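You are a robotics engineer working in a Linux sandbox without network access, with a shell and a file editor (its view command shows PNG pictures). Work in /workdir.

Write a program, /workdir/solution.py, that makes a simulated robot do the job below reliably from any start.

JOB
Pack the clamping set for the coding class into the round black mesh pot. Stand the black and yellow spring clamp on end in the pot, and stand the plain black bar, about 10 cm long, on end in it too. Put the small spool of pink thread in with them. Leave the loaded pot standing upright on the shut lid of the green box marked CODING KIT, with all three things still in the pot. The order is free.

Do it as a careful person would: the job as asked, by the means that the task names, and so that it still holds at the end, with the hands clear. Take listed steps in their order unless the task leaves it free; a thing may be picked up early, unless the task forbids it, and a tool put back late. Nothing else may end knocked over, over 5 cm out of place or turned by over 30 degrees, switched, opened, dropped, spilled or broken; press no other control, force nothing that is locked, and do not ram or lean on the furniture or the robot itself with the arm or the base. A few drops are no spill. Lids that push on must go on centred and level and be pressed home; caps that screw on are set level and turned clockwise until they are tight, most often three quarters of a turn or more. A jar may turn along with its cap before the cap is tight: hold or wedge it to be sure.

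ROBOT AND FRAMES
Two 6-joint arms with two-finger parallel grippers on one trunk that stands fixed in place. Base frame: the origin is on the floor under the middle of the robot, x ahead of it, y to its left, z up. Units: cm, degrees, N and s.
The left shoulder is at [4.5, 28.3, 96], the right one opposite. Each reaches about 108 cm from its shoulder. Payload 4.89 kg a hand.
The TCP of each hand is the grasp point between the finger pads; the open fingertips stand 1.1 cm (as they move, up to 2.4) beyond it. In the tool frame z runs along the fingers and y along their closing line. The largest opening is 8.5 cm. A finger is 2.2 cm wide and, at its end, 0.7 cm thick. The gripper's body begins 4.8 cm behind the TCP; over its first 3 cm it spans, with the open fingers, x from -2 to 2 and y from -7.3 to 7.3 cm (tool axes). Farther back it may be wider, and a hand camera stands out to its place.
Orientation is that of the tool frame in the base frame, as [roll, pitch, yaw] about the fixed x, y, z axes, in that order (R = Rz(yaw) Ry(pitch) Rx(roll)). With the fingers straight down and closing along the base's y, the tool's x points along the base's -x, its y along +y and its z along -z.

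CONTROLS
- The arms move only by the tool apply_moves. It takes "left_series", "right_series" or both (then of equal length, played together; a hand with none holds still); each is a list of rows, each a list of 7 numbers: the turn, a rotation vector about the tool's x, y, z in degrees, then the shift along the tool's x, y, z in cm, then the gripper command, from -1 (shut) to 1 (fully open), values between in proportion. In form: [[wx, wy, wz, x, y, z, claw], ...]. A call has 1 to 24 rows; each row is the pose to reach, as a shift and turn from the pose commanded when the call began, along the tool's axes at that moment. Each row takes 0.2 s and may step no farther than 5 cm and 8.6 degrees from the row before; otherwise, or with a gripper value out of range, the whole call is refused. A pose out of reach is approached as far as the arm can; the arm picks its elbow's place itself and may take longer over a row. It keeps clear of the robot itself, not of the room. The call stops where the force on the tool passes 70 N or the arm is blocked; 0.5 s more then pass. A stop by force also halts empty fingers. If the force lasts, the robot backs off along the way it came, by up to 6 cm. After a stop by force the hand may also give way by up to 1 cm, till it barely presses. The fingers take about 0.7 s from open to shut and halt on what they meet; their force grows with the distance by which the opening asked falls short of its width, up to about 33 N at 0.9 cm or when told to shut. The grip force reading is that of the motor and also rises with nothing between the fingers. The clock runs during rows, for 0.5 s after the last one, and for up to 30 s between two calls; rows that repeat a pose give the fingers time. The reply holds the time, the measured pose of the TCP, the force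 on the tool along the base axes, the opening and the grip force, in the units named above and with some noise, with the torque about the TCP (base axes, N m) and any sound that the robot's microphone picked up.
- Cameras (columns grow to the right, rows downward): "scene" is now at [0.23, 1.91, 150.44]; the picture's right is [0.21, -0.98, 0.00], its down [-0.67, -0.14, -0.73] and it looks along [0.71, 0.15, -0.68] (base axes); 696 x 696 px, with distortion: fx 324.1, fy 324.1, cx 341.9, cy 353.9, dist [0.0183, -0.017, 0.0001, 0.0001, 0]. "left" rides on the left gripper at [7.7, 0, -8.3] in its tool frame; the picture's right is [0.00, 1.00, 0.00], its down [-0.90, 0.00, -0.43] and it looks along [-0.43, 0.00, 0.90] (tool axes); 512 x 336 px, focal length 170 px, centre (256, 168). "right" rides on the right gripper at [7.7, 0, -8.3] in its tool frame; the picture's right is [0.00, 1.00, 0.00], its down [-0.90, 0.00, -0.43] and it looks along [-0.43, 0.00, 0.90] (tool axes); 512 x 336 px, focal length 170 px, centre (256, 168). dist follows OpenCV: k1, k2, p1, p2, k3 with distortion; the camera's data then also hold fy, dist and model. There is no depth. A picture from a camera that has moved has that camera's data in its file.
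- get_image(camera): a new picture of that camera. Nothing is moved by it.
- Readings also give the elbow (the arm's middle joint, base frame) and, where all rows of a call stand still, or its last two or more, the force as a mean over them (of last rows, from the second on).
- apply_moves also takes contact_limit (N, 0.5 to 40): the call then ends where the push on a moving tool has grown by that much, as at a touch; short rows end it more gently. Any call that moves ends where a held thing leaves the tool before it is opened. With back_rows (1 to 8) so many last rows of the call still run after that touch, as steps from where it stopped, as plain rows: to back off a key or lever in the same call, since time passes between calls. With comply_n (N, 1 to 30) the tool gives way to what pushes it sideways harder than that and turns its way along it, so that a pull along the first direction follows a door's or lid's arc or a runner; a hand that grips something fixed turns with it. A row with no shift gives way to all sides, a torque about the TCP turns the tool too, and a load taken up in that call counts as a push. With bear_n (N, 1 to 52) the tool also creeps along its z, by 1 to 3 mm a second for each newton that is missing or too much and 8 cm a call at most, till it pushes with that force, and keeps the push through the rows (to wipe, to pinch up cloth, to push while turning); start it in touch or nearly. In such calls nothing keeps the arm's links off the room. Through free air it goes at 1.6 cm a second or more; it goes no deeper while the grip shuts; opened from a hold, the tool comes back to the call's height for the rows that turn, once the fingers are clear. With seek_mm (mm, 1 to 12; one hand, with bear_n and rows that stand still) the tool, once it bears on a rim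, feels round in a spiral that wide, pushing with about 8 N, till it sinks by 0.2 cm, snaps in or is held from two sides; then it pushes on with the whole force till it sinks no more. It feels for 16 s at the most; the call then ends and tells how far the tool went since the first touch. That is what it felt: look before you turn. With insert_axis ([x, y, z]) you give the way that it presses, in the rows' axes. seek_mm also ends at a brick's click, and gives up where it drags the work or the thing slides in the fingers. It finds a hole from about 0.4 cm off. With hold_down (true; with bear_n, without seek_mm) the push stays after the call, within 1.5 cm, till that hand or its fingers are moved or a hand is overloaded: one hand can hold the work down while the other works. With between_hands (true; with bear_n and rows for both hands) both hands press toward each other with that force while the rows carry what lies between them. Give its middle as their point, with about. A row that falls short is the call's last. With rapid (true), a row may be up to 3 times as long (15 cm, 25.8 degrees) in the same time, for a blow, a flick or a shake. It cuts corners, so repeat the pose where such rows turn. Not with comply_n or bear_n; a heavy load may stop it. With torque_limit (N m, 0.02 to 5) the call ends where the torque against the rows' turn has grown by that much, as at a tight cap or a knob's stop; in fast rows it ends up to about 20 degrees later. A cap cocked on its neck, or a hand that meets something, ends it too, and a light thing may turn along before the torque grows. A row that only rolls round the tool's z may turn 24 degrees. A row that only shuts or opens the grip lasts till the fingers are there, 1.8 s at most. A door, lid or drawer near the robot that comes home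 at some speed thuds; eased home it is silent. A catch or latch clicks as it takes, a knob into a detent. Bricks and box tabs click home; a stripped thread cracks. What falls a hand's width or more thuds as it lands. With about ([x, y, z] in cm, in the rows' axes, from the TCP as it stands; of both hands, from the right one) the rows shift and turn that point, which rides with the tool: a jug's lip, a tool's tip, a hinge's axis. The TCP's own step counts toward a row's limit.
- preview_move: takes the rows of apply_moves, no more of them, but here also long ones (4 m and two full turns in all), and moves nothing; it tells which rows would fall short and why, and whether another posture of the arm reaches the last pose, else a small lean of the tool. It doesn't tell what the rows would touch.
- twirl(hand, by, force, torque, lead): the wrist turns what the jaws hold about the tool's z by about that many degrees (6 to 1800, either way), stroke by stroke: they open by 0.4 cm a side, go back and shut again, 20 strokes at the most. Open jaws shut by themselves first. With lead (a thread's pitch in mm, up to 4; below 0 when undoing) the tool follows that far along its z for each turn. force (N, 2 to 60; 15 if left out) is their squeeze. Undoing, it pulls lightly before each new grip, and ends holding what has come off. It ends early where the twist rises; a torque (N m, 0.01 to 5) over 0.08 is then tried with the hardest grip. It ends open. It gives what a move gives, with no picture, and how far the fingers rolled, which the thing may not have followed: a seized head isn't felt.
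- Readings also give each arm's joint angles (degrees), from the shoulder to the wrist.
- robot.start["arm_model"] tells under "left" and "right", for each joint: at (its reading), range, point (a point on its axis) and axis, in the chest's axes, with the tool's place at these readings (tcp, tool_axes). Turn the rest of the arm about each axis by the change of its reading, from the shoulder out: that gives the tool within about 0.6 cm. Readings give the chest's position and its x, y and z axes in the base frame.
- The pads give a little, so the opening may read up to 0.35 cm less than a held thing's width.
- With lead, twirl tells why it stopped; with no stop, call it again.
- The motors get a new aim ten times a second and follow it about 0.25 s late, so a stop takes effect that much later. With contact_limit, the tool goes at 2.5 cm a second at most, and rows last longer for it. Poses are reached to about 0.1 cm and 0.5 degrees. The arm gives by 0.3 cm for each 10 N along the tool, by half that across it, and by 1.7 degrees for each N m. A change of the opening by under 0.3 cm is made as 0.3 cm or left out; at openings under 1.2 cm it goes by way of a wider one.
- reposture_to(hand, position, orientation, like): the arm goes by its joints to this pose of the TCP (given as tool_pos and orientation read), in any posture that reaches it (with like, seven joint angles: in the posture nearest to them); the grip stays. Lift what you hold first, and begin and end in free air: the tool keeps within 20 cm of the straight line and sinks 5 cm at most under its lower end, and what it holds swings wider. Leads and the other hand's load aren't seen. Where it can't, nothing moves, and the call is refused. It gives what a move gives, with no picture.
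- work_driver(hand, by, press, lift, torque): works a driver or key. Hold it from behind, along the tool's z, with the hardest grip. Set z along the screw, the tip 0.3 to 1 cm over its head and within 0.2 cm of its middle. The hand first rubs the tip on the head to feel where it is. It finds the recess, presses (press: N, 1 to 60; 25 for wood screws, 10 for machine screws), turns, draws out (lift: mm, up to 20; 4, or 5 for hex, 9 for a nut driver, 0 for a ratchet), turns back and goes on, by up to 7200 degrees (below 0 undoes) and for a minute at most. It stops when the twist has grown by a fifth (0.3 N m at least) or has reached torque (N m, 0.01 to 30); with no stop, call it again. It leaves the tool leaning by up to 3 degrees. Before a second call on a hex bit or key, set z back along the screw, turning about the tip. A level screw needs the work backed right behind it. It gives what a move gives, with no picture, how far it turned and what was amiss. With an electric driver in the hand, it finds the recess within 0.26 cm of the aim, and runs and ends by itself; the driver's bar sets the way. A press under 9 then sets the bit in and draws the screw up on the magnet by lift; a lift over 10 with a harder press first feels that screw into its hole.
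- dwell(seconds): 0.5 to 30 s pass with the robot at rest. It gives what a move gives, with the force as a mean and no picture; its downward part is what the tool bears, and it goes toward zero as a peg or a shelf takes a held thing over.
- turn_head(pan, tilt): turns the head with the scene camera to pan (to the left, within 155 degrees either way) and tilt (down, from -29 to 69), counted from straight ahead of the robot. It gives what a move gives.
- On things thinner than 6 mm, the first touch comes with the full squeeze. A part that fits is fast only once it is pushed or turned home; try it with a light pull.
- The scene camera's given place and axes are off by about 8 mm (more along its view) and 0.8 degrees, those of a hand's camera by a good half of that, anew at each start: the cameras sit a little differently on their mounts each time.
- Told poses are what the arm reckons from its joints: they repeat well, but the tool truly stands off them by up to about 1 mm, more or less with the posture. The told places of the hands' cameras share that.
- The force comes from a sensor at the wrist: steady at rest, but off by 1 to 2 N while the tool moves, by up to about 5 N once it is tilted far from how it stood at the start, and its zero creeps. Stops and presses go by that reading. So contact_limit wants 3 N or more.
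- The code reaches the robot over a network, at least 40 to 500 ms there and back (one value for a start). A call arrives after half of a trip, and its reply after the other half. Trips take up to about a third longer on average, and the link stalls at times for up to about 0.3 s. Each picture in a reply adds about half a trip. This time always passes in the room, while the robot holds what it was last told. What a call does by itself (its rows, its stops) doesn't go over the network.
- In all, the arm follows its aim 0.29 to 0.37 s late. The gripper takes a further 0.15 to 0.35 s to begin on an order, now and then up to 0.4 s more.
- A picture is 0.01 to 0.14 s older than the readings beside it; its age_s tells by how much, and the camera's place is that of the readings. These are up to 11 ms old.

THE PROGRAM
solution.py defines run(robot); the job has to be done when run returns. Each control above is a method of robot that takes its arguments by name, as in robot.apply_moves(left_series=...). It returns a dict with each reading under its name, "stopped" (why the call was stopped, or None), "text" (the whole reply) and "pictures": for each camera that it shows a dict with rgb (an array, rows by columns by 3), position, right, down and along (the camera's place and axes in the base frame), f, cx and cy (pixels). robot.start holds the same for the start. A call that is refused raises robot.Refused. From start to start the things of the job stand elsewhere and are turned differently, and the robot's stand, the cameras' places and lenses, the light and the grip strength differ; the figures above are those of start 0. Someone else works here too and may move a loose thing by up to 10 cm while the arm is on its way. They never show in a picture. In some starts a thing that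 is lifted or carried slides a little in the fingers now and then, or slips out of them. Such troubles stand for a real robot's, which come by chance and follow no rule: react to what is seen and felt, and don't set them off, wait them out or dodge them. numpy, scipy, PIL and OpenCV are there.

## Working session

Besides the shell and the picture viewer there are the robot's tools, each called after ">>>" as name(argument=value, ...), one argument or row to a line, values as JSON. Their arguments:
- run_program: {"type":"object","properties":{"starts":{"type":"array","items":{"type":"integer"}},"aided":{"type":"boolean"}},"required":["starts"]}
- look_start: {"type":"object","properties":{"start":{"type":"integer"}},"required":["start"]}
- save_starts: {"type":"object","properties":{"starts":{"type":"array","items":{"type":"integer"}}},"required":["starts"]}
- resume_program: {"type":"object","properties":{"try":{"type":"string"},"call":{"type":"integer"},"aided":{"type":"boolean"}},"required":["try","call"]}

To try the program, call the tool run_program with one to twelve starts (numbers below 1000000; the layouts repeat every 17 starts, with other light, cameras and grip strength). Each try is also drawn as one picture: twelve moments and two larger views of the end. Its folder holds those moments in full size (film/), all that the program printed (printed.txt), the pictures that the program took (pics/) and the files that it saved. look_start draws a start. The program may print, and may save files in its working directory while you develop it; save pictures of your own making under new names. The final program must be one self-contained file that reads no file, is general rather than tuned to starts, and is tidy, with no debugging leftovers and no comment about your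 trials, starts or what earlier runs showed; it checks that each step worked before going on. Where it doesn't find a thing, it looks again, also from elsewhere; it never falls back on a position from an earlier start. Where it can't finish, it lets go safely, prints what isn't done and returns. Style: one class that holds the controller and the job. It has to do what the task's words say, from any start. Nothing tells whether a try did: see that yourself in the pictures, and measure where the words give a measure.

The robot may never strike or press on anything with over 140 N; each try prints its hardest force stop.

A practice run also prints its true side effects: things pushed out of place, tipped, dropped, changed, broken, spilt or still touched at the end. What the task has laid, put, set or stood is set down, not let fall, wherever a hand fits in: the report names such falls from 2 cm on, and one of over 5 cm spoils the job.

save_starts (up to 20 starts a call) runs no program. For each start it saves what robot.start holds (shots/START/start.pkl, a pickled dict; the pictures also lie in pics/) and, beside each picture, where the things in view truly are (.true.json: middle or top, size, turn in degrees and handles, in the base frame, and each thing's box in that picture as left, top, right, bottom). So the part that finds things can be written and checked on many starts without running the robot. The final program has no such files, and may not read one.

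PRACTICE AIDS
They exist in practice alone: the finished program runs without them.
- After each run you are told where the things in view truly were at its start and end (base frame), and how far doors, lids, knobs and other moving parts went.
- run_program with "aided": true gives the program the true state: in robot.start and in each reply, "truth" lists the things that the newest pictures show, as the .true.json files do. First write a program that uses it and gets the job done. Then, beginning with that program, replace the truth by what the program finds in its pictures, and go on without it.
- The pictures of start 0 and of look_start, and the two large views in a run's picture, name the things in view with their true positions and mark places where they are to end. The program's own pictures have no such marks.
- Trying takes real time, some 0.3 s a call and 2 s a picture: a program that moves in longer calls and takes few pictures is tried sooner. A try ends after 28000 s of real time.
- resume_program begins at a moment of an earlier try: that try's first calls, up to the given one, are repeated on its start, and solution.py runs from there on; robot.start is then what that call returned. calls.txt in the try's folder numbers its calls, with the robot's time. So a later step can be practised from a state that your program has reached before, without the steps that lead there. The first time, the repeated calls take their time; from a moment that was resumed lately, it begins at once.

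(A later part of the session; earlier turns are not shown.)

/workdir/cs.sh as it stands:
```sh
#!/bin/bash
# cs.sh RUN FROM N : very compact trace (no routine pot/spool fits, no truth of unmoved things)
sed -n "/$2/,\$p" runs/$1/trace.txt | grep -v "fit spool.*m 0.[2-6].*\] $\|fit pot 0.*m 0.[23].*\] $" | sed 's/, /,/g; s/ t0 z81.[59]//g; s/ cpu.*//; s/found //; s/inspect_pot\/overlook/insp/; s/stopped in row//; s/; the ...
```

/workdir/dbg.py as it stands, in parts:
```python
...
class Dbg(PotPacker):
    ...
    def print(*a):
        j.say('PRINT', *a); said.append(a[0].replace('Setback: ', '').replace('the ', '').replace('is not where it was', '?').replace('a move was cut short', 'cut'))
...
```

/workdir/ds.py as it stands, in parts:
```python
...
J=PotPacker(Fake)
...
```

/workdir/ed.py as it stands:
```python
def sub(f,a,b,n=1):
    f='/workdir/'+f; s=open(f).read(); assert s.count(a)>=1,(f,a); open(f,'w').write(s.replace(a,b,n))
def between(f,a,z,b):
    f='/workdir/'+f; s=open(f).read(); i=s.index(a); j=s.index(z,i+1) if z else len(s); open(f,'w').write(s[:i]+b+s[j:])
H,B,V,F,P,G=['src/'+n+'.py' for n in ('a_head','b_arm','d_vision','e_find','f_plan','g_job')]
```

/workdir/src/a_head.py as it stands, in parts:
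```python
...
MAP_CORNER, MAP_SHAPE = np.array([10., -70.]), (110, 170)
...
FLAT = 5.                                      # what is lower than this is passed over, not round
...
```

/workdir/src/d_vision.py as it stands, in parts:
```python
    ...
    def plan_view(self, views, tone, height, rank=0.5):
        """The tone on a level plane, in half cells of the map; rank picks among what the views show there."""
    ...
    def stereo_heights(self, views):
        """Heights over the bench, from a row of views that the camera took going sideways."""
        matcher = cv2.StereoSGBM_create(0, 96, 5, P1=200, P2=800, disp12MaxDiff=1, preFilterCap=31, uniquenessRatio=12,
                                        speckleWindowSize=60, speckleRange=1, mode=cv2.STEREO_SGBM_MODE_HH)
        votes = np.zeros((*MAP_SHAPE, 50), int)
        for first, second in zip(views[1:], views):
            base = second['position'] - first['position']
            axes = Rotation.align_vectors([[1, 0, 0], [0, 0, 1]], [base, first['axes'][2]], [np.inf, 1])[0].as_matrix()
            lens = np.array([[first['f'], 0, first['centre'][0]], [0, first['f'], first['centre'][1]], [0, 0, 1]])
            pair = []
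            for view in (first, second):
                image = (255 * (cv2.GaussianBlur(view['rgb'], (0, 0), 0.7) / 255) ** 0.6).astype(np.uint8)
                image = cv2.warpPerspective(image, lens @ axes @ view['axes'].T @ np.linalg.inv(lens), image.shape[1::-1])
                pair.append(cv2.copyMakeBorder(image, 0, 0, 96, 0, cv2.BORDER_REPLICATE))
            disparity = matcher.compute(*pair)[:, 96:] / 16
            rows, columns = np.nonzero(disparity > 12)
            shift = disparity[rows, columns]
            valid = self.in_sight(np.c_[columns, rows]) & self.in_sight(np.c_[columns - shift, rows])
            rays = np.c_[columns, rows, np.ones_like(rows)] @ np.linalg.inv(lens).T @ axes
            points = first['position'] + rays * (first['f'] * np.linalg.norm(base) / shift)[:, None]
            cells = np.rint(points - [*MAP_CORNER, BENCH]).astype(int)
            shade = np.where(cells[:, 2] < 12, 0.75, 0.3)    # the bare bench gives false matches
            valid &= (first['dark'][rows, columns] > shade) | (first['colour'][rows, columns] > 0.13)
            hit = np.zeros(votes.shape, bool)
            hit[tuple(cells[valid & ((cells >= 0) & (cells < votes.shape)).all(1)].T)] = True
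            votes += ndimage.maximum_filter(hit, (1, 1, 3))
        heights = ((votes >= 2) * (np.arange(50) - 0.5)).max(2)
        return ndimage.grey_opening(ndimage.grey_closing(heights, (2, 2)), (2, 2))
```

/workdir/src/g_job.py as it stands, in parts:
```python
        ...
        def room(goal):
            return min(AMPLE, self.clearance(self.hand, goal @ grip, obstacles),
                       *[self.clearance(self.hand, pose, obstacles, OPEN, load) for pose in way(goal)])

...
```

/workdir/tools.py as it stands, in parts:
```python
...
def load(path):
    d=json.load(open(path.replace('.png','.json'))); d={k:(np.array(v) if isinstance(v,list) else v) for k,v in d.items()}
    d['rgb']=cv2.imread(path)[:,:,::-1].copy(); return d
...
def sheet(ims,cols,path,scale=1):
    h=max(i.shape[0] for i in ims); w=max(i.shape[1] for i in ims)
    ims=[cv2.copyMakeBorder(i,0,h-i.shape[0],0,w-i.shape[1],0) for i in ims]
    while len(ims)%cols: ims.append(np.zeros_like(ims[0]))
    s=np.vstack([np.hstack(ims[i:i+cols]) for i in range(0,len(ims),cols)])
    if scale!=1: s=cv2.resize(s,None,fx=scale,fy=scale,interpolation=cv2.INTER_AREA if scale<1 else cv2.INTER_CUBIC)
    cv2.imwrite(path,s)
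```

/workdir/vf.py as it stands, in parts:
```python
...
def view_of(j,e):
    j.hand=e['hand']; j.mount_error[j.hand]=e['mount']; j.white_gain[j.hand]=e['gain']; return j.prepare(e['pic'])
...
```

View /workdir/runs/018_start34/film.png

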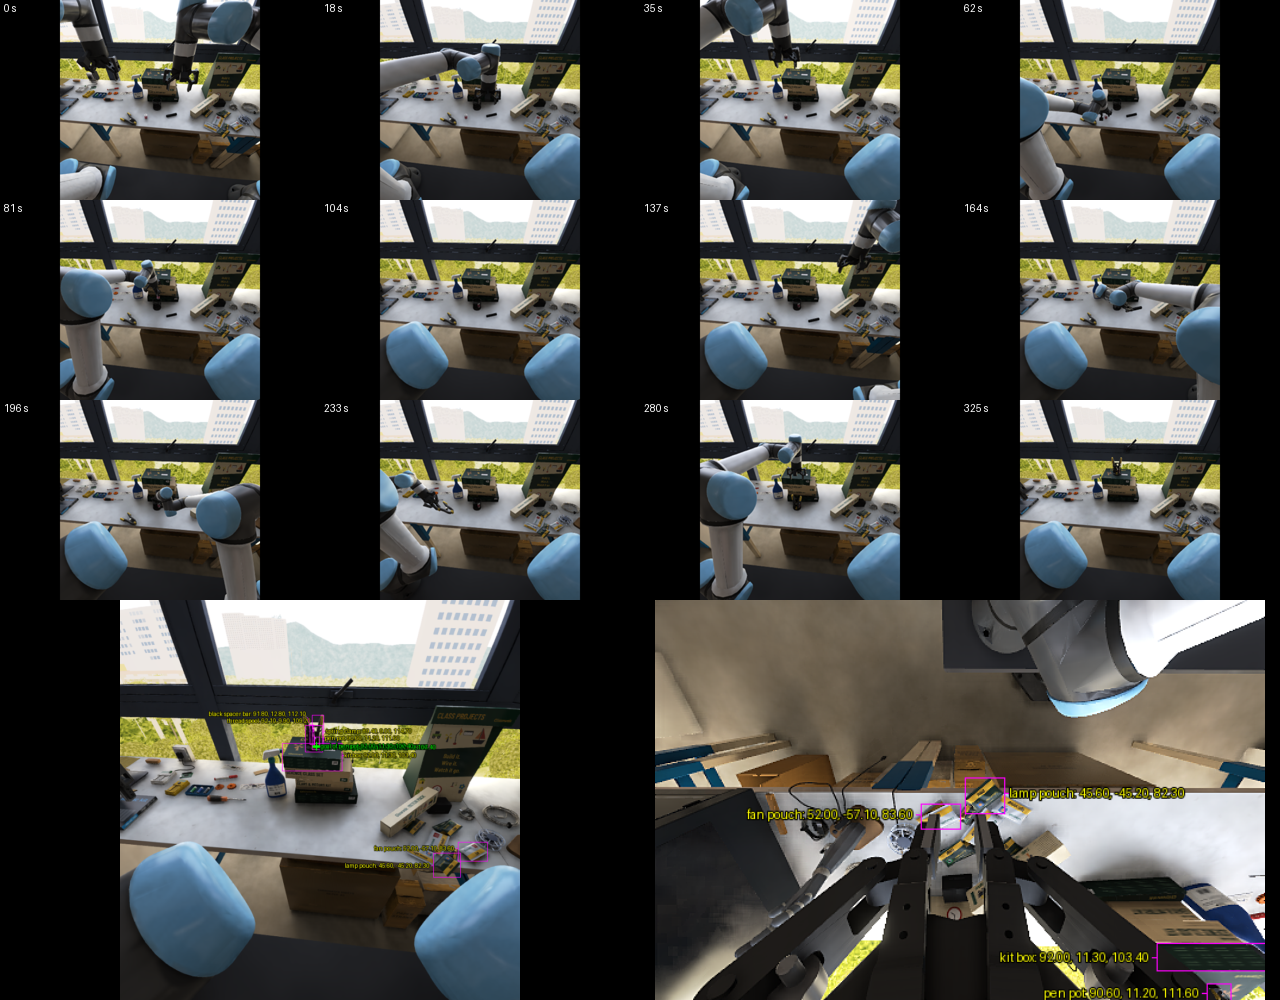

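```bash
cd /workdir && cp solution.py fallback1.py && cp -r src src_v2 && cat ds.py vf.py t_l.py && ./cs.sh 017_start11 'survey' 70
```

```text
from t_vis import *
from vf import view_of, draw
J=PotPacker(Fake)
def entries(runs, want):
    for d in runs:
        L=pickle.load(open(f'runs/{d}/log.pkl','rb'))['log']; hold0=None; last=None
        for i,e in enumerate(L):
            if e['load']!=last or e['tag'].endswith('take') and e['load']: hold0=e['hold']
            last=e['load']; e['hold0']=hold0; e['id']=f'{d.split("_")[0]}_{d.split("start")[1]}:{i}'
            if want(e): e['view']=view_of(J,e); yield e
R1=[f'011_start{s}' for s in (0,3,4,5,6,7)]+[f'008_start{s}' for s in (0,1,2)]
def score(v,parts,pose,reach=1.2):
    return [J.contrast(v,t,P[None],N,reach).mean() for t,c in parts for P,N in [J.outline(v,placed(pose,c),2.)]]
# vf.py RUN cols scale idx[:fit]...   overlays of the logged fits; half<0 = whole picture
from t_vis import *
def view_of(j,e):
    j.hand=e['hand']; j.mount_error[j.hand]=e['mount']; j.white_gain[j.hand]=e['gain']; return j.prepare(e['pic'])
def draw(j,v,fits,sc,half=None,tone=None):
    im=(255*(v['rgb'][:,:,::-1]/255.)**.7).astype(np.uint8) if tone is None else cv2.cvtColor((np.clip(v[tone],0,1)*255).astype(np.uint8),8)
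    im=cv2.resize(im,None,fx=sc,fy=sc,interpolation=cv2.INTER_CUBIC); allp=[]
    for name,pose in fits:
        for tone,c in OUTLINES[name]:
            P,N=j.outline(v,placed(pose,c)); p=j.project(v,P); allp.append(p)
            for q in p: cv2.circle(im,tuple(int(a) for a in (q+.5)*sc),1,(0,0,255) if tone!='pink' else (0,255,0),-1)
    if half is None: return im
    m=(np.vstack(allp).min(0)+np.vstack(allp).max(0))/2
    return cv2.getRectSubPix(im,(int(2*half*sc),int(2*half*sc)),tuple(float(a) for a in m*sc))
if __name__=='__main__':
    cols=int(sys.argv[1]); j=PotPacker(Fake); out=[]
    for a in sys.argv[2:]:
        if 'start' in a: L=pickle.load(open(f'runs/{a}/log.pkl','rb'))['log']; continue
        if a[0]=='x': sc,*half=map(float,a[1:].split(',')); half=half[0] if half else None; continue
        i,*k=map(int,a.split(':')); e=L[i]; F=[(f[0],f[4]) for f in (e['fits'] if not k else [e['fits'][k[0]]])]
        im=draw(j,view_of(j,e),F,sc,half); cv2.putText(im,a,(5,18),0,.6,(0,0,255),2); out.append(im)
    sheet(out,cols,'v/a.png')
from ds import *
for d in sys.argv[1:]:
    D=pickle.load(open(f'runs/{d}/log.pkl','rb')); L=D['log']; J.room=D['room'].astype(float); J.bare=D['bare'].copy()
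    first=[e for e in L if 'overlook' in e['tag']][0]
    for n,p in first['things'].items(): J.bare[map_distance(placed(p,BODIES[n]))<3]=1
    K=[i for i,e in enumerate(L) if e['load']=='pot']
    k=K[-1] if L[K[-1]+1]['tag'].startswith(('seek','recover')) else K[0]; J.pot_fell=True; J.doubted={n:[] for n in LENGTH}
    sw=[e for e in L[k:] if 'sweep' in e['tag']][:9]; T=[e['truth']['pen pot'] for e in sw if 'pen pot' in e['truth']][0]
    J.things=dict(sw[0]['things']); J.load=sw[0]['load']; J.packed=sw[0]['packed']
    p=J.search('pot',[view_of(J,e) for e in sw]); print(d,'search',np.round(p[:2,3]-T['centre'][:2],1),T['tilt'])
    for i,e in [(i,e) for i,e in enumerate(L) if i>k and 'overlook' in e['tag'] and 'pen pot' in e['truth']][:3]:
        v=view_of(J,e); J.things['pot']=shifted(standing(e['truth']['pen pot']['centre']),[2,-2,0]); t0=time.time()
        fits=[]; old=PotPacker.fit
        def f(s,*a): r=old(s,*a); fits.append(r); return r
        PotPacker.fit=f; p=J.refine(v,'pot',.8); PotPacker.fit=old; fits=fits[-1:]
        b=[]
        print('  ',i,None if p is None else (np.round(middle('pot',p)-e['truth']['pen pot']['centre'],1).tolist(),'mouth',round(bearing(p[:3,2])) if not upright(p) else 'up'),[(np.round(x[1],2).tolist(),round(float(x[2]),2)) for x in b],round(time.time()-t0))
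 46.0 survey lid [90.96,5.34,108.0] true [92.0,6.3,103.4] mount [-0.26,-0.14,1.64] [-0.2,-0.37,0.27]
 55.6 PIC 17 insp pot:[59.3,2.7,86.4]
 55.6 plan spool right tilt 16.0 slot 44.0
 66.2 PIC 18 take pot:[59.3,2.7,86.4]
 69.8 PIC 19 take pot:[59.3,2.7,86.4]
 77.4 grip 2.75 29.4
 81.5 PIC 20 take spool:[46.8,-17.0,97.7] t0 z95.5 pot:[59.3,2.7,86.4]
 86.3 PIC 21 insp spool:[62.9,11.7,101.8] t6 z99.4 pot:[59.3,2.7,86.4]
 88.9 plan spool right tilt 16.0 slot 44.0
 91.9 PIC 22 insert/present spool:[56.3,7.9,95.4] t0 z93.2 pot:[59.3,2.7,86.4]
 103.5 PIC 23 insert spool:[60.7,4.2,86.0] t0 z83.9 pot:[59.3,2.7,86.4]
 105.2 glimpse 0.26 0.18
 111.5 PIC 24 insp spool:[60.7,4.1,84.0] pot:[59.3,2.8,86.4]
 111.5 plan bar None
 116.4 PIC 25 make_room/overlook spool:[60.7,4.1,84.0] pot:[59.3,2.8,86.4]
 116.4 fit bar 0/1 [1.0,0.67] m 0.51 moved [0.29,2.09] err [0.22,-0.01,0.0] 
 120.0 PIC 26 make_room/take spool:[60.7,4.1,84.0] pot:[59.3,2.8,86.4]
 120.0 fit bar 0/1 [1.0,0.6] m 0.49 moved [0.05,0.27] err [0.16,0.03,0.0] 
 122.5 PIC 27 make_room/take spool:[60.7,4.1,84.0] pot:[59.3,2.8,86.4]
 122.5 fit bar 0/1 [1.0,0.67] m 0.54 moved [0.09,0.23] err [0.08,0.02,0.0] 
 128.5 grip 1.6 30.0
 132.6 PIC 28 make_room/take spool:[60.7,4.1,84.0] pot:[59.3,2.8,86.4] bar:[69.2,-18.6,96.4] t0 z95.5
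 134.2 fit bar 0/16 [0.77,0.68] m 0.57 moved [0.0,0.0] err [0.18,0.02,0.0] 
 139.1 STOP right 3 the held thing left the tool short [-0.55,1.29,5.3] F [0.5,-0.1,0.6] op 0.0 z 97.45 heard: thud
 139.1 PRINT a move was cut short.
 145.7 PIC 29 insp spool:[60.7,4.1,84.0] pot:[59.3,2.8,86.4]
 167.5 search bar [69.0,-19.0,82.4] true [69.0,-18.7,82.4] 0
 171.5 PIC 39 seek/overlook spool:[60.7,4.1,84.0] pot:[59.3,2.8,86.4]
 171.5 fit bar 0/1 [1.0,0.67] m 0.51 moved [0.43,1.59] err [0.21,-0.03,0.0] 
 171.5 plan bar None
 173.4 PIC 40 make_room/overlook spool:[60.7,4.1,84.0] pot:[59.3,2.8,86.4]
 173.4 fit bar 0/1 [1.0,0.6] m 0.5 moved [0.04,0.13] err [0.17,-0.03,0.0] 
 176.5 PIC 41 make_room/take spool:[60.7,4.1,84.0] pot:[59.3,2.8,86.4]
 176.5 fit bar 0/1 [1.0,0.6] m 0.5 moved [0.06,0.18] err [0.19,0.04,0.0] 
 179.1 PIC 42 make_room/take spool:[60.7,4.1,84.0] pot:[59.3,2.8,86.4]
 179.1 fit bar 0/1 [1.0,0.67] m 0.52 moved [0.15,0.02] err [0.04,0.04,0.0] 
 184.9 grip 1.6 30.0
 187.8 STOP right 5 the held thing left the tool short [-0.02,0.03,-7.25] F [0.3,-0.3,-0.7] op 0.0 z 90.9
 187.8 PRINT a move was cut short.
 195.6 PIC 43 insp spool:[60.7,4.1,84.0] pot:[59.3,2.8,86.4]
 218.2 search bar [69.0,-19.0,82.4] true [68.9,-18.7,82.4] 0
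 222.5 PIC 53 seek/overlook spool:[60.7,4.1,84.0] pot:[59.3,2.8,86.4]
 222.5 fit bar 0/1 [1.0,0.6] m 0.48 moved [0.46,1.7] err [0.2,0.01,0.0] 
 222.5 plan bar None
 224.3 PIC 54 make_room/overlook spool:[60.7,4.1,84.0] pot:[59.3,2.8,86.4]
 224.3 fit bar 0/1 [1.0,0.6] m 0.49 moved [0.05,0.12] err [0.24,-0.0,0.0] 
 227.4 PIC 55 make_room/take spool:[60.7,4.1,84.0] pot:[59.3,2.8,86.4]
 227.4 fit bar 0/1 [1.0,0.6] m 0.5 moved [0.04,0.41] err [0.19,0.05,0.0] 
 230.1 PIC 56 make_room/take spool:[60.7,4.1,84.0] pot:[59.3,2.8,86.4]
 230.1 fit bar 0/1 [1.0,0.67] m 0.5 moved [0.1,0.5] err [0.11,0.05,0.0] 
 236.1 grip 1.6 29.5
 240.2 PIC 57 make_room/take spool:[60.7,4.1,84.0] pot:[59.3,2.8,86.4] bar:[68.9,-18.7,96.4] t0 z95.5
 241.9 fit bar 0/16 [0.71,0.71] m 0.58 moved [0.0,0.0] err [0.11,0.05,0.0] 
 252.1 PIC 58 put_aside spool:[60.7,4.1,84.0] pot:[59.3,2.8,86.4] bar:[70.0,-20.0,90.4] t0 z89.5
 253.6 fit bar 0/16 [0.89,0.32] m 0.41 moved [0.0,0.0] err [0.0,-0.0,-0.0] NONE
 261.9 STOP right touch short [0.02,0.03,2.47] F [-0.4,-0.4,0.6] op 1.6 z 84.12
 271.4 PIC 59 insp spool:[60.7,4.1,84.0] pot:[59.3,2.8,86.4]
 271.4 plan bar right tilt 46.0 slot -47.0
 282.2 PIC 60 take spool:[60.7,4.1,84.0] pot:[59.3,2.8,86.4]
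 282.2 fit bar 0/1 [1.0,0.8] m 0.65 moved [0.15,0.22] err [-0.2,0.1,0.0] 
 284.7 PIC 61 take spool:[60.7,4.1,84.0] pot:[59.3,2.8,86.4]
 284.7 fit bar 0/1 [1.0,0.76] m 0.64 moved [0.03,0.12] err [-0.17,0.09,0.0] 
 290.6 grip 1.6 29.3
 294.7 PIC 62 take spool:[60.7,4.1,84.0] pot:[59.3,2.8,86.4] bar:[70.1,-20.0,96.4] t0 z95.5
 296.4 fit bar 0/16 [0.89,0.76] m 0.59 moved [0.0,0.0] err [-0.17,0.09,0.0] 
 302.9 STOP right 18 the held thing left the tool short [4.28,-9.49,1.03] F [-0.2,-0.3,-1.2] op 0.0 z 106.53 heard: thud
 302.9 PRINT a move was cut short.
 308.6 PIC 63 insp spool:[60.7,4.1,84.0] pot:[59.3,2.8,86.4]
 331.6 search bar [59.5,2.5,82.4] true [73.3,13.9,82.4] 180
 335.3 PIC 73 seek/overlook spool:[60.7,4.1,84.0] pot:[59.3,2.8,86.4]
```

```bash
cd /workdir && cat t_vis.py | head -30; cat > t_r.py <<'E'
from ds import *
d=sys.argv[1]; a,b=int(sys.argv[2]),int(sys.argv[3])
D=pickle.load(open(f'runs/{d}/log.pkl','rb')); L=D['log']; J.room=D['room'].astype(float); J.bare=D['bare'].copy()
V=[view_of(J,e) for e in L[a:b]]; print([e['tag'] for e in L[a:b]])
ims=[]
for rank in (.5,.7,.9):
    p=J.plan_view(V,'light',1.2,rank); ims.append(np.clip(p,0,1))
ims.append(np.kron((J.room[...,0]>0)*np.where(J.bare>0,1,.4),np.ones((2,2))))
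ims=[cv2.resize((255*im[60:190,50:290][::-1,::-1]).astype(np.uint8),None,fx=2.5,fy=2.5) for im in ims]
sheet([cv2.cvtColor(i,8) for i in ims],2,'v/a.png')
E
python3 t_r.py 017_start11 64 73
```

```text
import glob, sys, time
from tools import *
exec(''.join(open(f).read() for f in sorted(glob.glob('src/[a-y]_*.py'))))
NAMES={'spool':'thread spool','pot':'pen pot','bar':'black spacer bar','clamp':'spring clamp'}
class Fake:
    start={h+k:v for h in SIDE for k,v in (('_tool_pos',[30,52*SIDE[h],122]),('_orientation',[180,0,180]))}
def toolpose(p):
    M=np.array([[0,1,0],[-0.9026,0,-0.4305],[-0.4305,0,0.9026]]); R=np.array([p['right'],p['down'],p['along']]).T@M
    T=np.eye(4); T[:3,:3]=R; T[:3,3]=p['position']-R@[7.7,0,-8.35]; return T
def truepose(n,t):
    if n in('spool','pot'): return frame([*t['centre'][:2],t['foot_top_z'][0]])
    if n=='bar': return lying(n,t['centre'],t['yaw']+90)
    return lying(n,placed(frame(t['centre'],z=t['yaw']),[0,-2.2,0]),t["yaw"]+180)@frame([0,0,-.1])
def overlay(j,v,name,pose,sc=3,half=70):
    im=cv2.resize((255*(v['rgb'][:,:,::-1]/255.)**.7).astype(np.uint8),None,fx=sc,fy=sc,interpolation=cv2.INTER_CUBIC); allp=[]
    for tone,c in OUTLINES[name]:
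        P,N=j.outline(v,placed(pose,c)); p=j.project(v,P); allp.append(p)
        for q in p: cv2.circle(im,tuple(int(a) for a in (q+.5)*sc),1,(0,0,255) if tone!='pink' else (0,255,0),-1)
    m=(np.vstack(allp).min(0)+np.vstack(allp).max(0))/2
    return cv2.getRectSubPix(im,(int(2*half*sc),int(2*half*sc)),tuple(float(a) for a in m*sc))
def setup(d):
    L=pickle.load(open(d+'/log.pkl','rb')); j=PotPacker(Fake); T={}
    for t,c,r in L: T.update({x['name']:x for x in r['truth']})
    for h in SIDE:
        j.hand=h; P=[r['pictures'][c] for t,c,r in L if t=='A' and c==h]; assert j.calibrate(P,toolpose(P[-1]))
    V=[]
    for t,c,r in L: j.hand=c; V.append(j.prepare(r['pictures'][c]))
    return j,V,T
if __name__=='__main__':
  out=[]
['seek/sweep', 'seek/sweep', 'seek/sweep', 'seek/sweep', 'seek/sweep', 'seek/sweep', 'seek/sweep', 'seek/sweep', 'seek/sweep']
```

View /workdir/v/a.png

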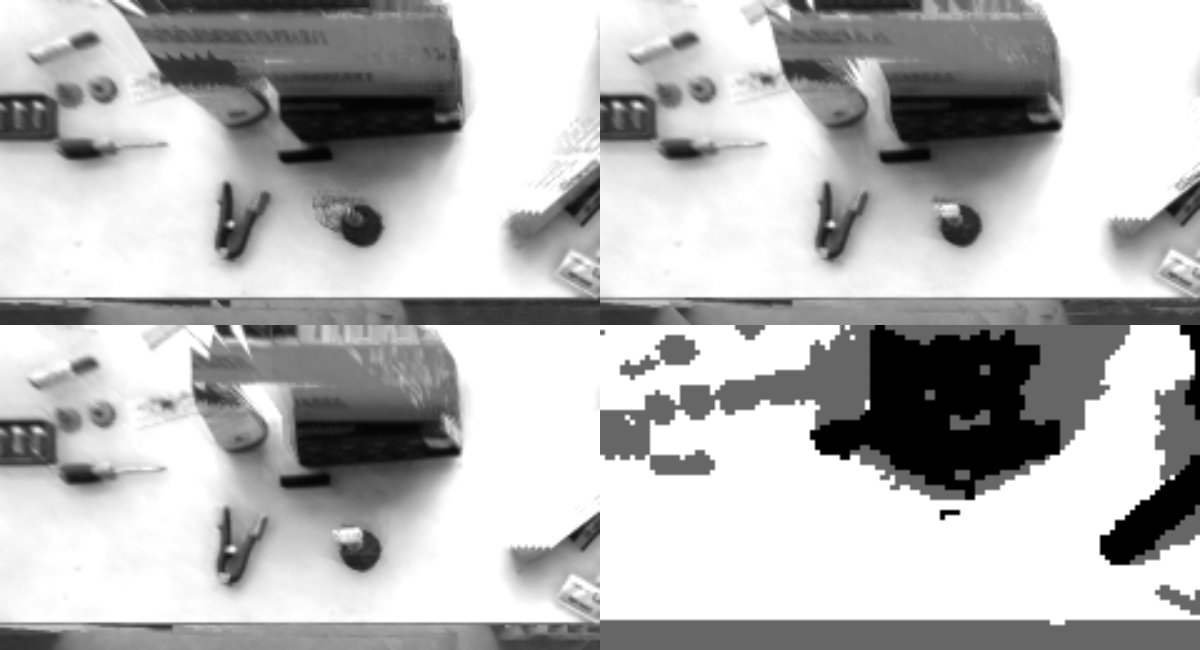

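```bash
cd /workdir && ls runs | tr '\n' ' '; cat > t_m.py <<'E'
from ds import *
out=[]
for d in sys.argv[1:]:
    D=pickle.load(open(f'runs/{d}/log.pkl','rb')); L=D['log']
    V=[view_of(J,e) for e in L[8:17]]
    h=J.stereo_heights(V)
    im=cv2.applyColorMap(np.clip(h*8,0,255).astype(np.uint8),cv2.COLORMAP_JET); im[h<=FLAT]=255; im[(h>0)&(h<=FLAT)]=200
    T={}
    for e in L[:17]: T.update(e['truth'])
    c=np.array(T['kit box']['centre'][:2])-MAP_CORNER
    im=cv2.resize(im,None,fx=3,fy=3,interpolation=0)
    cv2.rectangle(im,(int((c[1]-13.5)*3),int((c[0]-11.3)*3)),(int((c[1]+13.5)*3),int((c[0]+11.3)*3)),(0,0,0),1)
    im=np.ascontiguousarray(im[90:320,60:450][::-1,::-1]); cv2.putText(im,d,(5,15),0,.5,(0,0,0),1); out.append(im)
sheet(out,3,'v/a.png')
E
python3 t_m.py 017_start{11,0,1,2,9,10} 015_start{5,8,12,13,14,16}
```

```text
002_start0 003_start0 004_start0 005_start0 006_start0 006_start15 006_start3 006_start4 006_start6 006_start9 007_start18 007_start19 007_start21 007_start23 007_start24 007_start26 007_start29 007_start32 008_start0 008_start1 008_start2 009_start0 010_start0 011_start0 011_start3 011_start4 011_start5 011_start6 011_start7 012_start3 012_start4 012_start5 012_start6 012_start7 012_start9 013_start10 013_start11 013_start12 013_start5 013_start6 013_start8 014_start6 015_start10 015_start11 015_start12 015_start13 015_start14 015_start16 015_start5 015_start8 016_start1 016_start14 016_start15 016_start16 016_start2 016_start9 017_start0 017_start1 017_start10 017_start11 017_start2 017_start9 018_start34 018_start35 
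```

View /workdir/v/a.png

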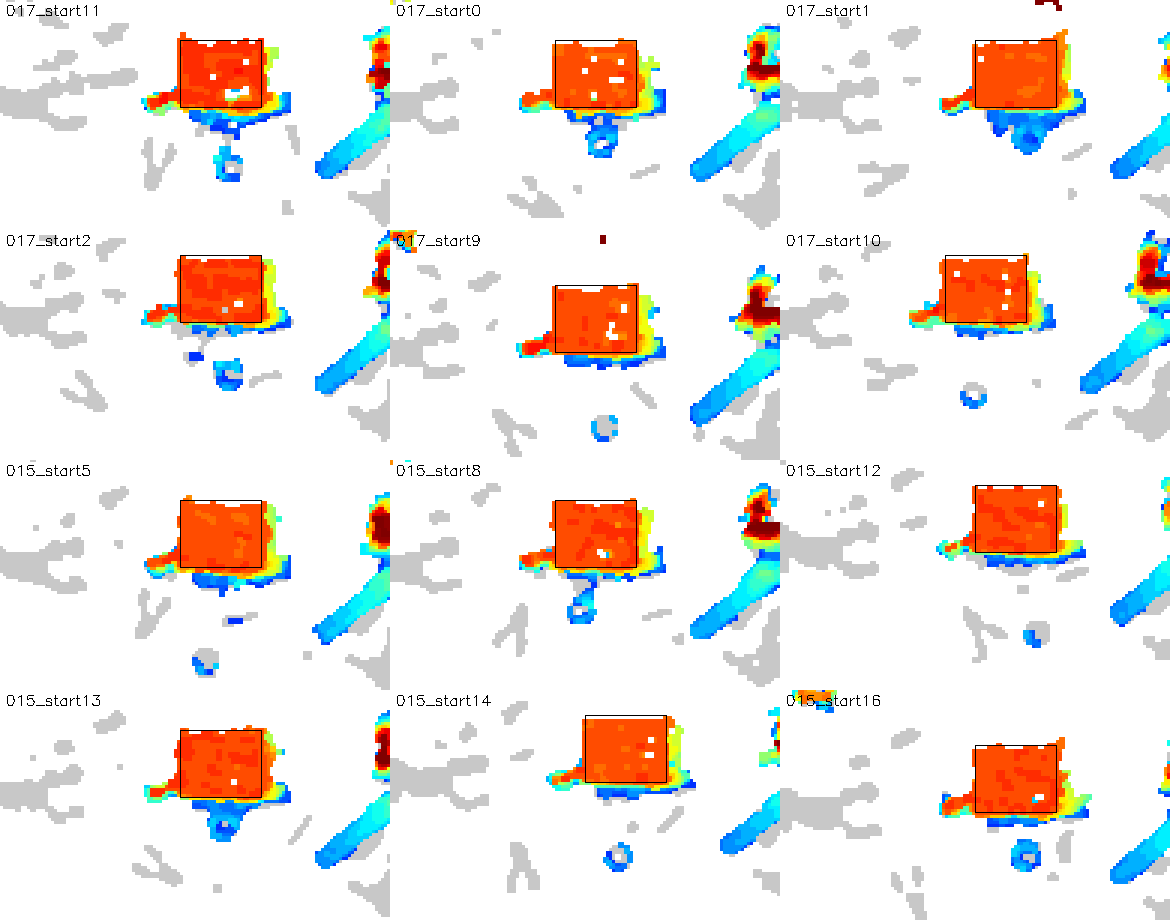

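```bash
cd /workdir && cat > t_m2.py <<'E'
from ds import *
out=[]
for d in sys.argv[1:]:
    D=pickle.load(open(f'runs/{d}/log.pkl','rb')); L=D['log']
    V=[view_of(J,e) for e in L[8:17]]; LV=[view_of(J,e) for e in L[:8]]
    h=J.stereo_heights(V)
    li=J.plan_view(V,'light',0,.8); co=J.plan_view(V,'colour',0,.2)
    plain=((li>.2)&(co<.09))
    plain=ndimage.binary_opening(plain,np.ones((3,3)))[::2,::2]
    im=cv2.applyColorMap(np.clip(h*8,0,255).astype(np.uint8),cv2.COLORMAP_JET); im[h<=FLAT]=255; im[(~plain)&(h<=FLAT)]=200
    im[plain&(h>FLAT)&(h<12)]=(255,0,255)
    T={}
    for e in L[:17]: T.update(e['truth'])
    c=np.array(T['kit box']['centre'][:2])-MAP_CORNER
    im=cv2.resize(im,None,fx=3,fy=3,interpolation=0)
    cv2.rectangle(im,(int((c[1]-13.5)*3),int((c[0]-11.3)*3)),(int((c[1]+13.5)*3),int((c[0]+11.3)*3)),(0,0,0),1)
    im=np.ascontiguousarray(im[90:320,20:410][::-1,::-1]); cv2.putText(im,d,(5,15),0,.5,(0,0,0),1); out.append(im)
sheet(out,3,'v/a.png')
E
python3 t_m2.py 017_start{11,0,1,2,9,10} 015_start{5,8,12,13,14,16}
```

```text
(no output)
```

View /workdir/v/a.png

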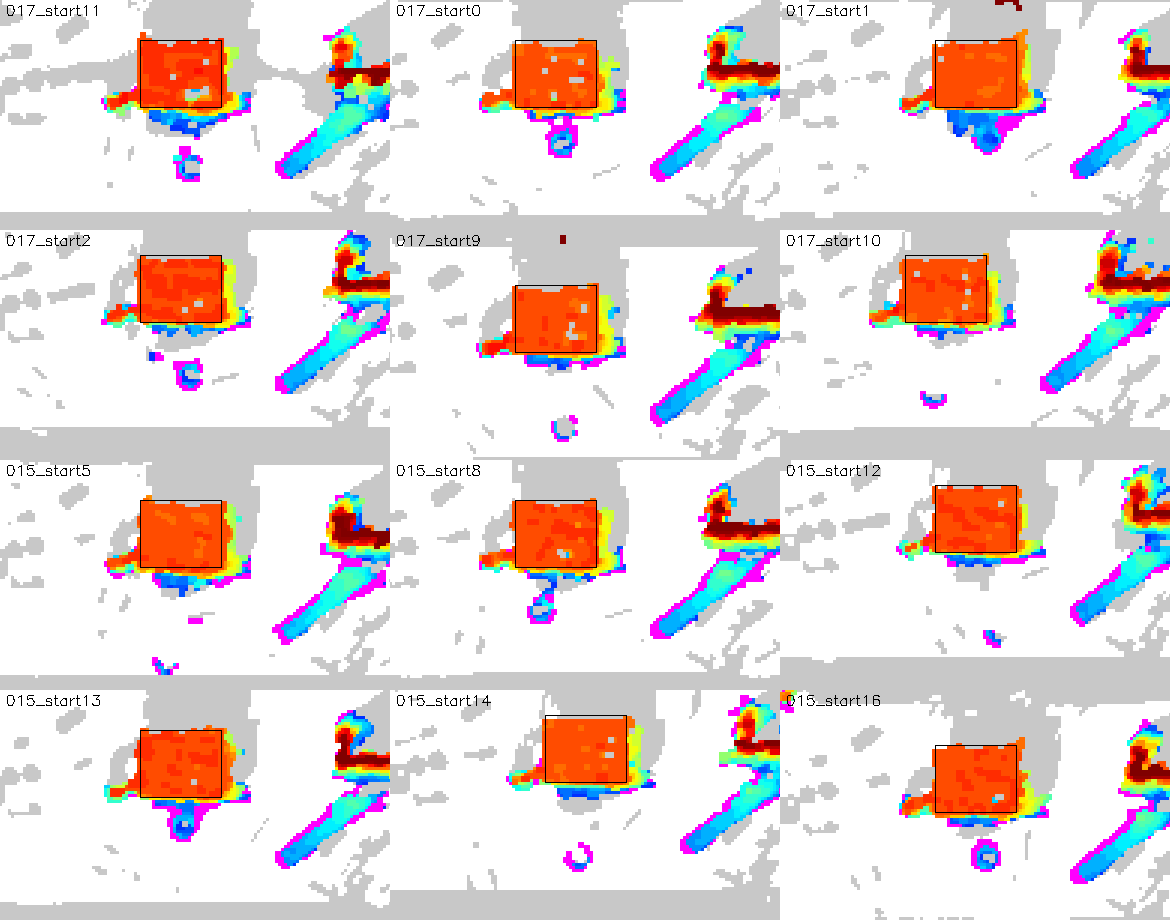

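```bash
cd /workdir && cat > t_m3.py <<'E'
from ds import *
out=[]
for d in sys.argv[1:]:
    D=pickle.load(open(f'runs/{d}/log.pkl','rb')); L=D['log']
    V=[view_of(J,e) for e in L[8:17]]
    T={}
    for e in L[:17]: T.update(e['truth'])
    c=np.array(T['kit box']['centre'])
    v=min(V,key=lambda v:abs(v['position'][1]-c[1]))
    im=(255*(v['rgb'][:,:,::-1]/255.)**.7).astype(np.uint8)[60:250,150:360]
    out.append(cv2.resize(im,None,fx=1.9,fy=1.9,interpolation=2))
    li=J.plan_view(V,'light',0,.5); co=J.plan_view(V,'colour',0,.5)
    j=int((c[1]+4-MAP_CORNER[1])*2); i=int((c[0]-MAP_CORNER[0])*2)
    print(d,np.round(li[i-56:i-22:3,j],2),np.round(co[i-56:i-22:3,j],2))
sheet(out,3,'v/a.png')
E
python3 t_m3.py 017_start{11,1,2}
```

```text
017_start11 [0.64 0.61 0.57 0.5  0.42 0.36 0.32 0.29 0.23 0.17 0.06 0.05] [0.03 0.05 0.05 0.07 0.09 0.11 0.13 0.12 0.13 0.09 0.13 0.16]
017_start1 [0.8  0.75 0.69 0.55 0.43 0.37 0.33 0.28 0.22 0.07 0.08 0.07] [0.02 0.02 0.03 0.05 0.09 0.11 0.12 0.13 0.12 0.13 0.15 0.17]
017_start2 [0.77 0.68 0.64 0.57 0.46 0.37 0.35 0.31 0.23 0.12 0.04 0.07] [0.03 0.02 0.04 0.06 0.09 0.12 0.13 0.13 0.13 0.11 0.14 0.16]
```

View /workdir/v/a.png

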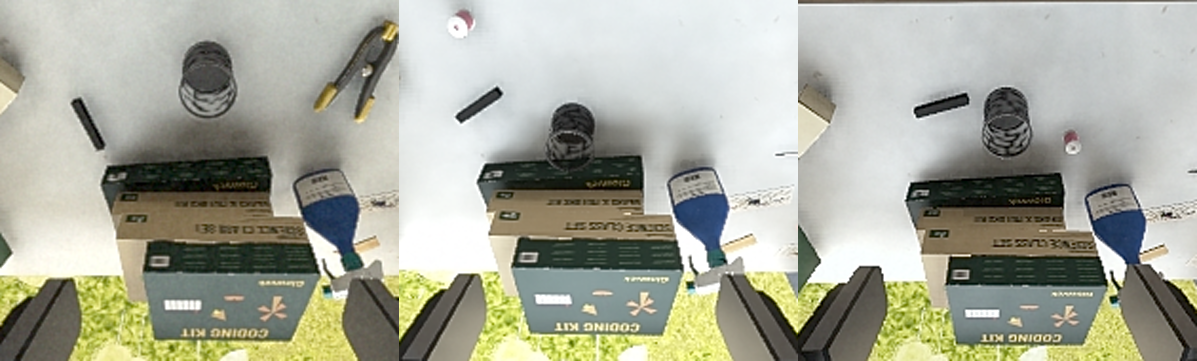

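```bash
cd /workdir && cat > e1.py <<'E'
from ed import *
sub(V,"""            shade = np.where(cells[:, 2] < 12, 0.75, 0.3)    # the bare bench gives false matches
            valid &= (first['dark'][rows, columns] > shade) | (first['colour'][rows, columns] > 0.13)
""","""            dark, colour = first['dark'][rows, columns], first['colour'][rows, columns]
            shadow = (cells[:, 2] < 12) & (dark < 0.85) & (colour < np.where(dark > 0.55, 0.2, 0.13))
            valid &= ~shadow & ((dark > 0.3) | (colour > 0.13))    # the bare bench gives false matches
""")
E
python3 e1.py; python3 t_m.py 017_start{11,0,1,2,9,10} 015_start{5,8,12,13,14,16}
```

```text
(no output)
```

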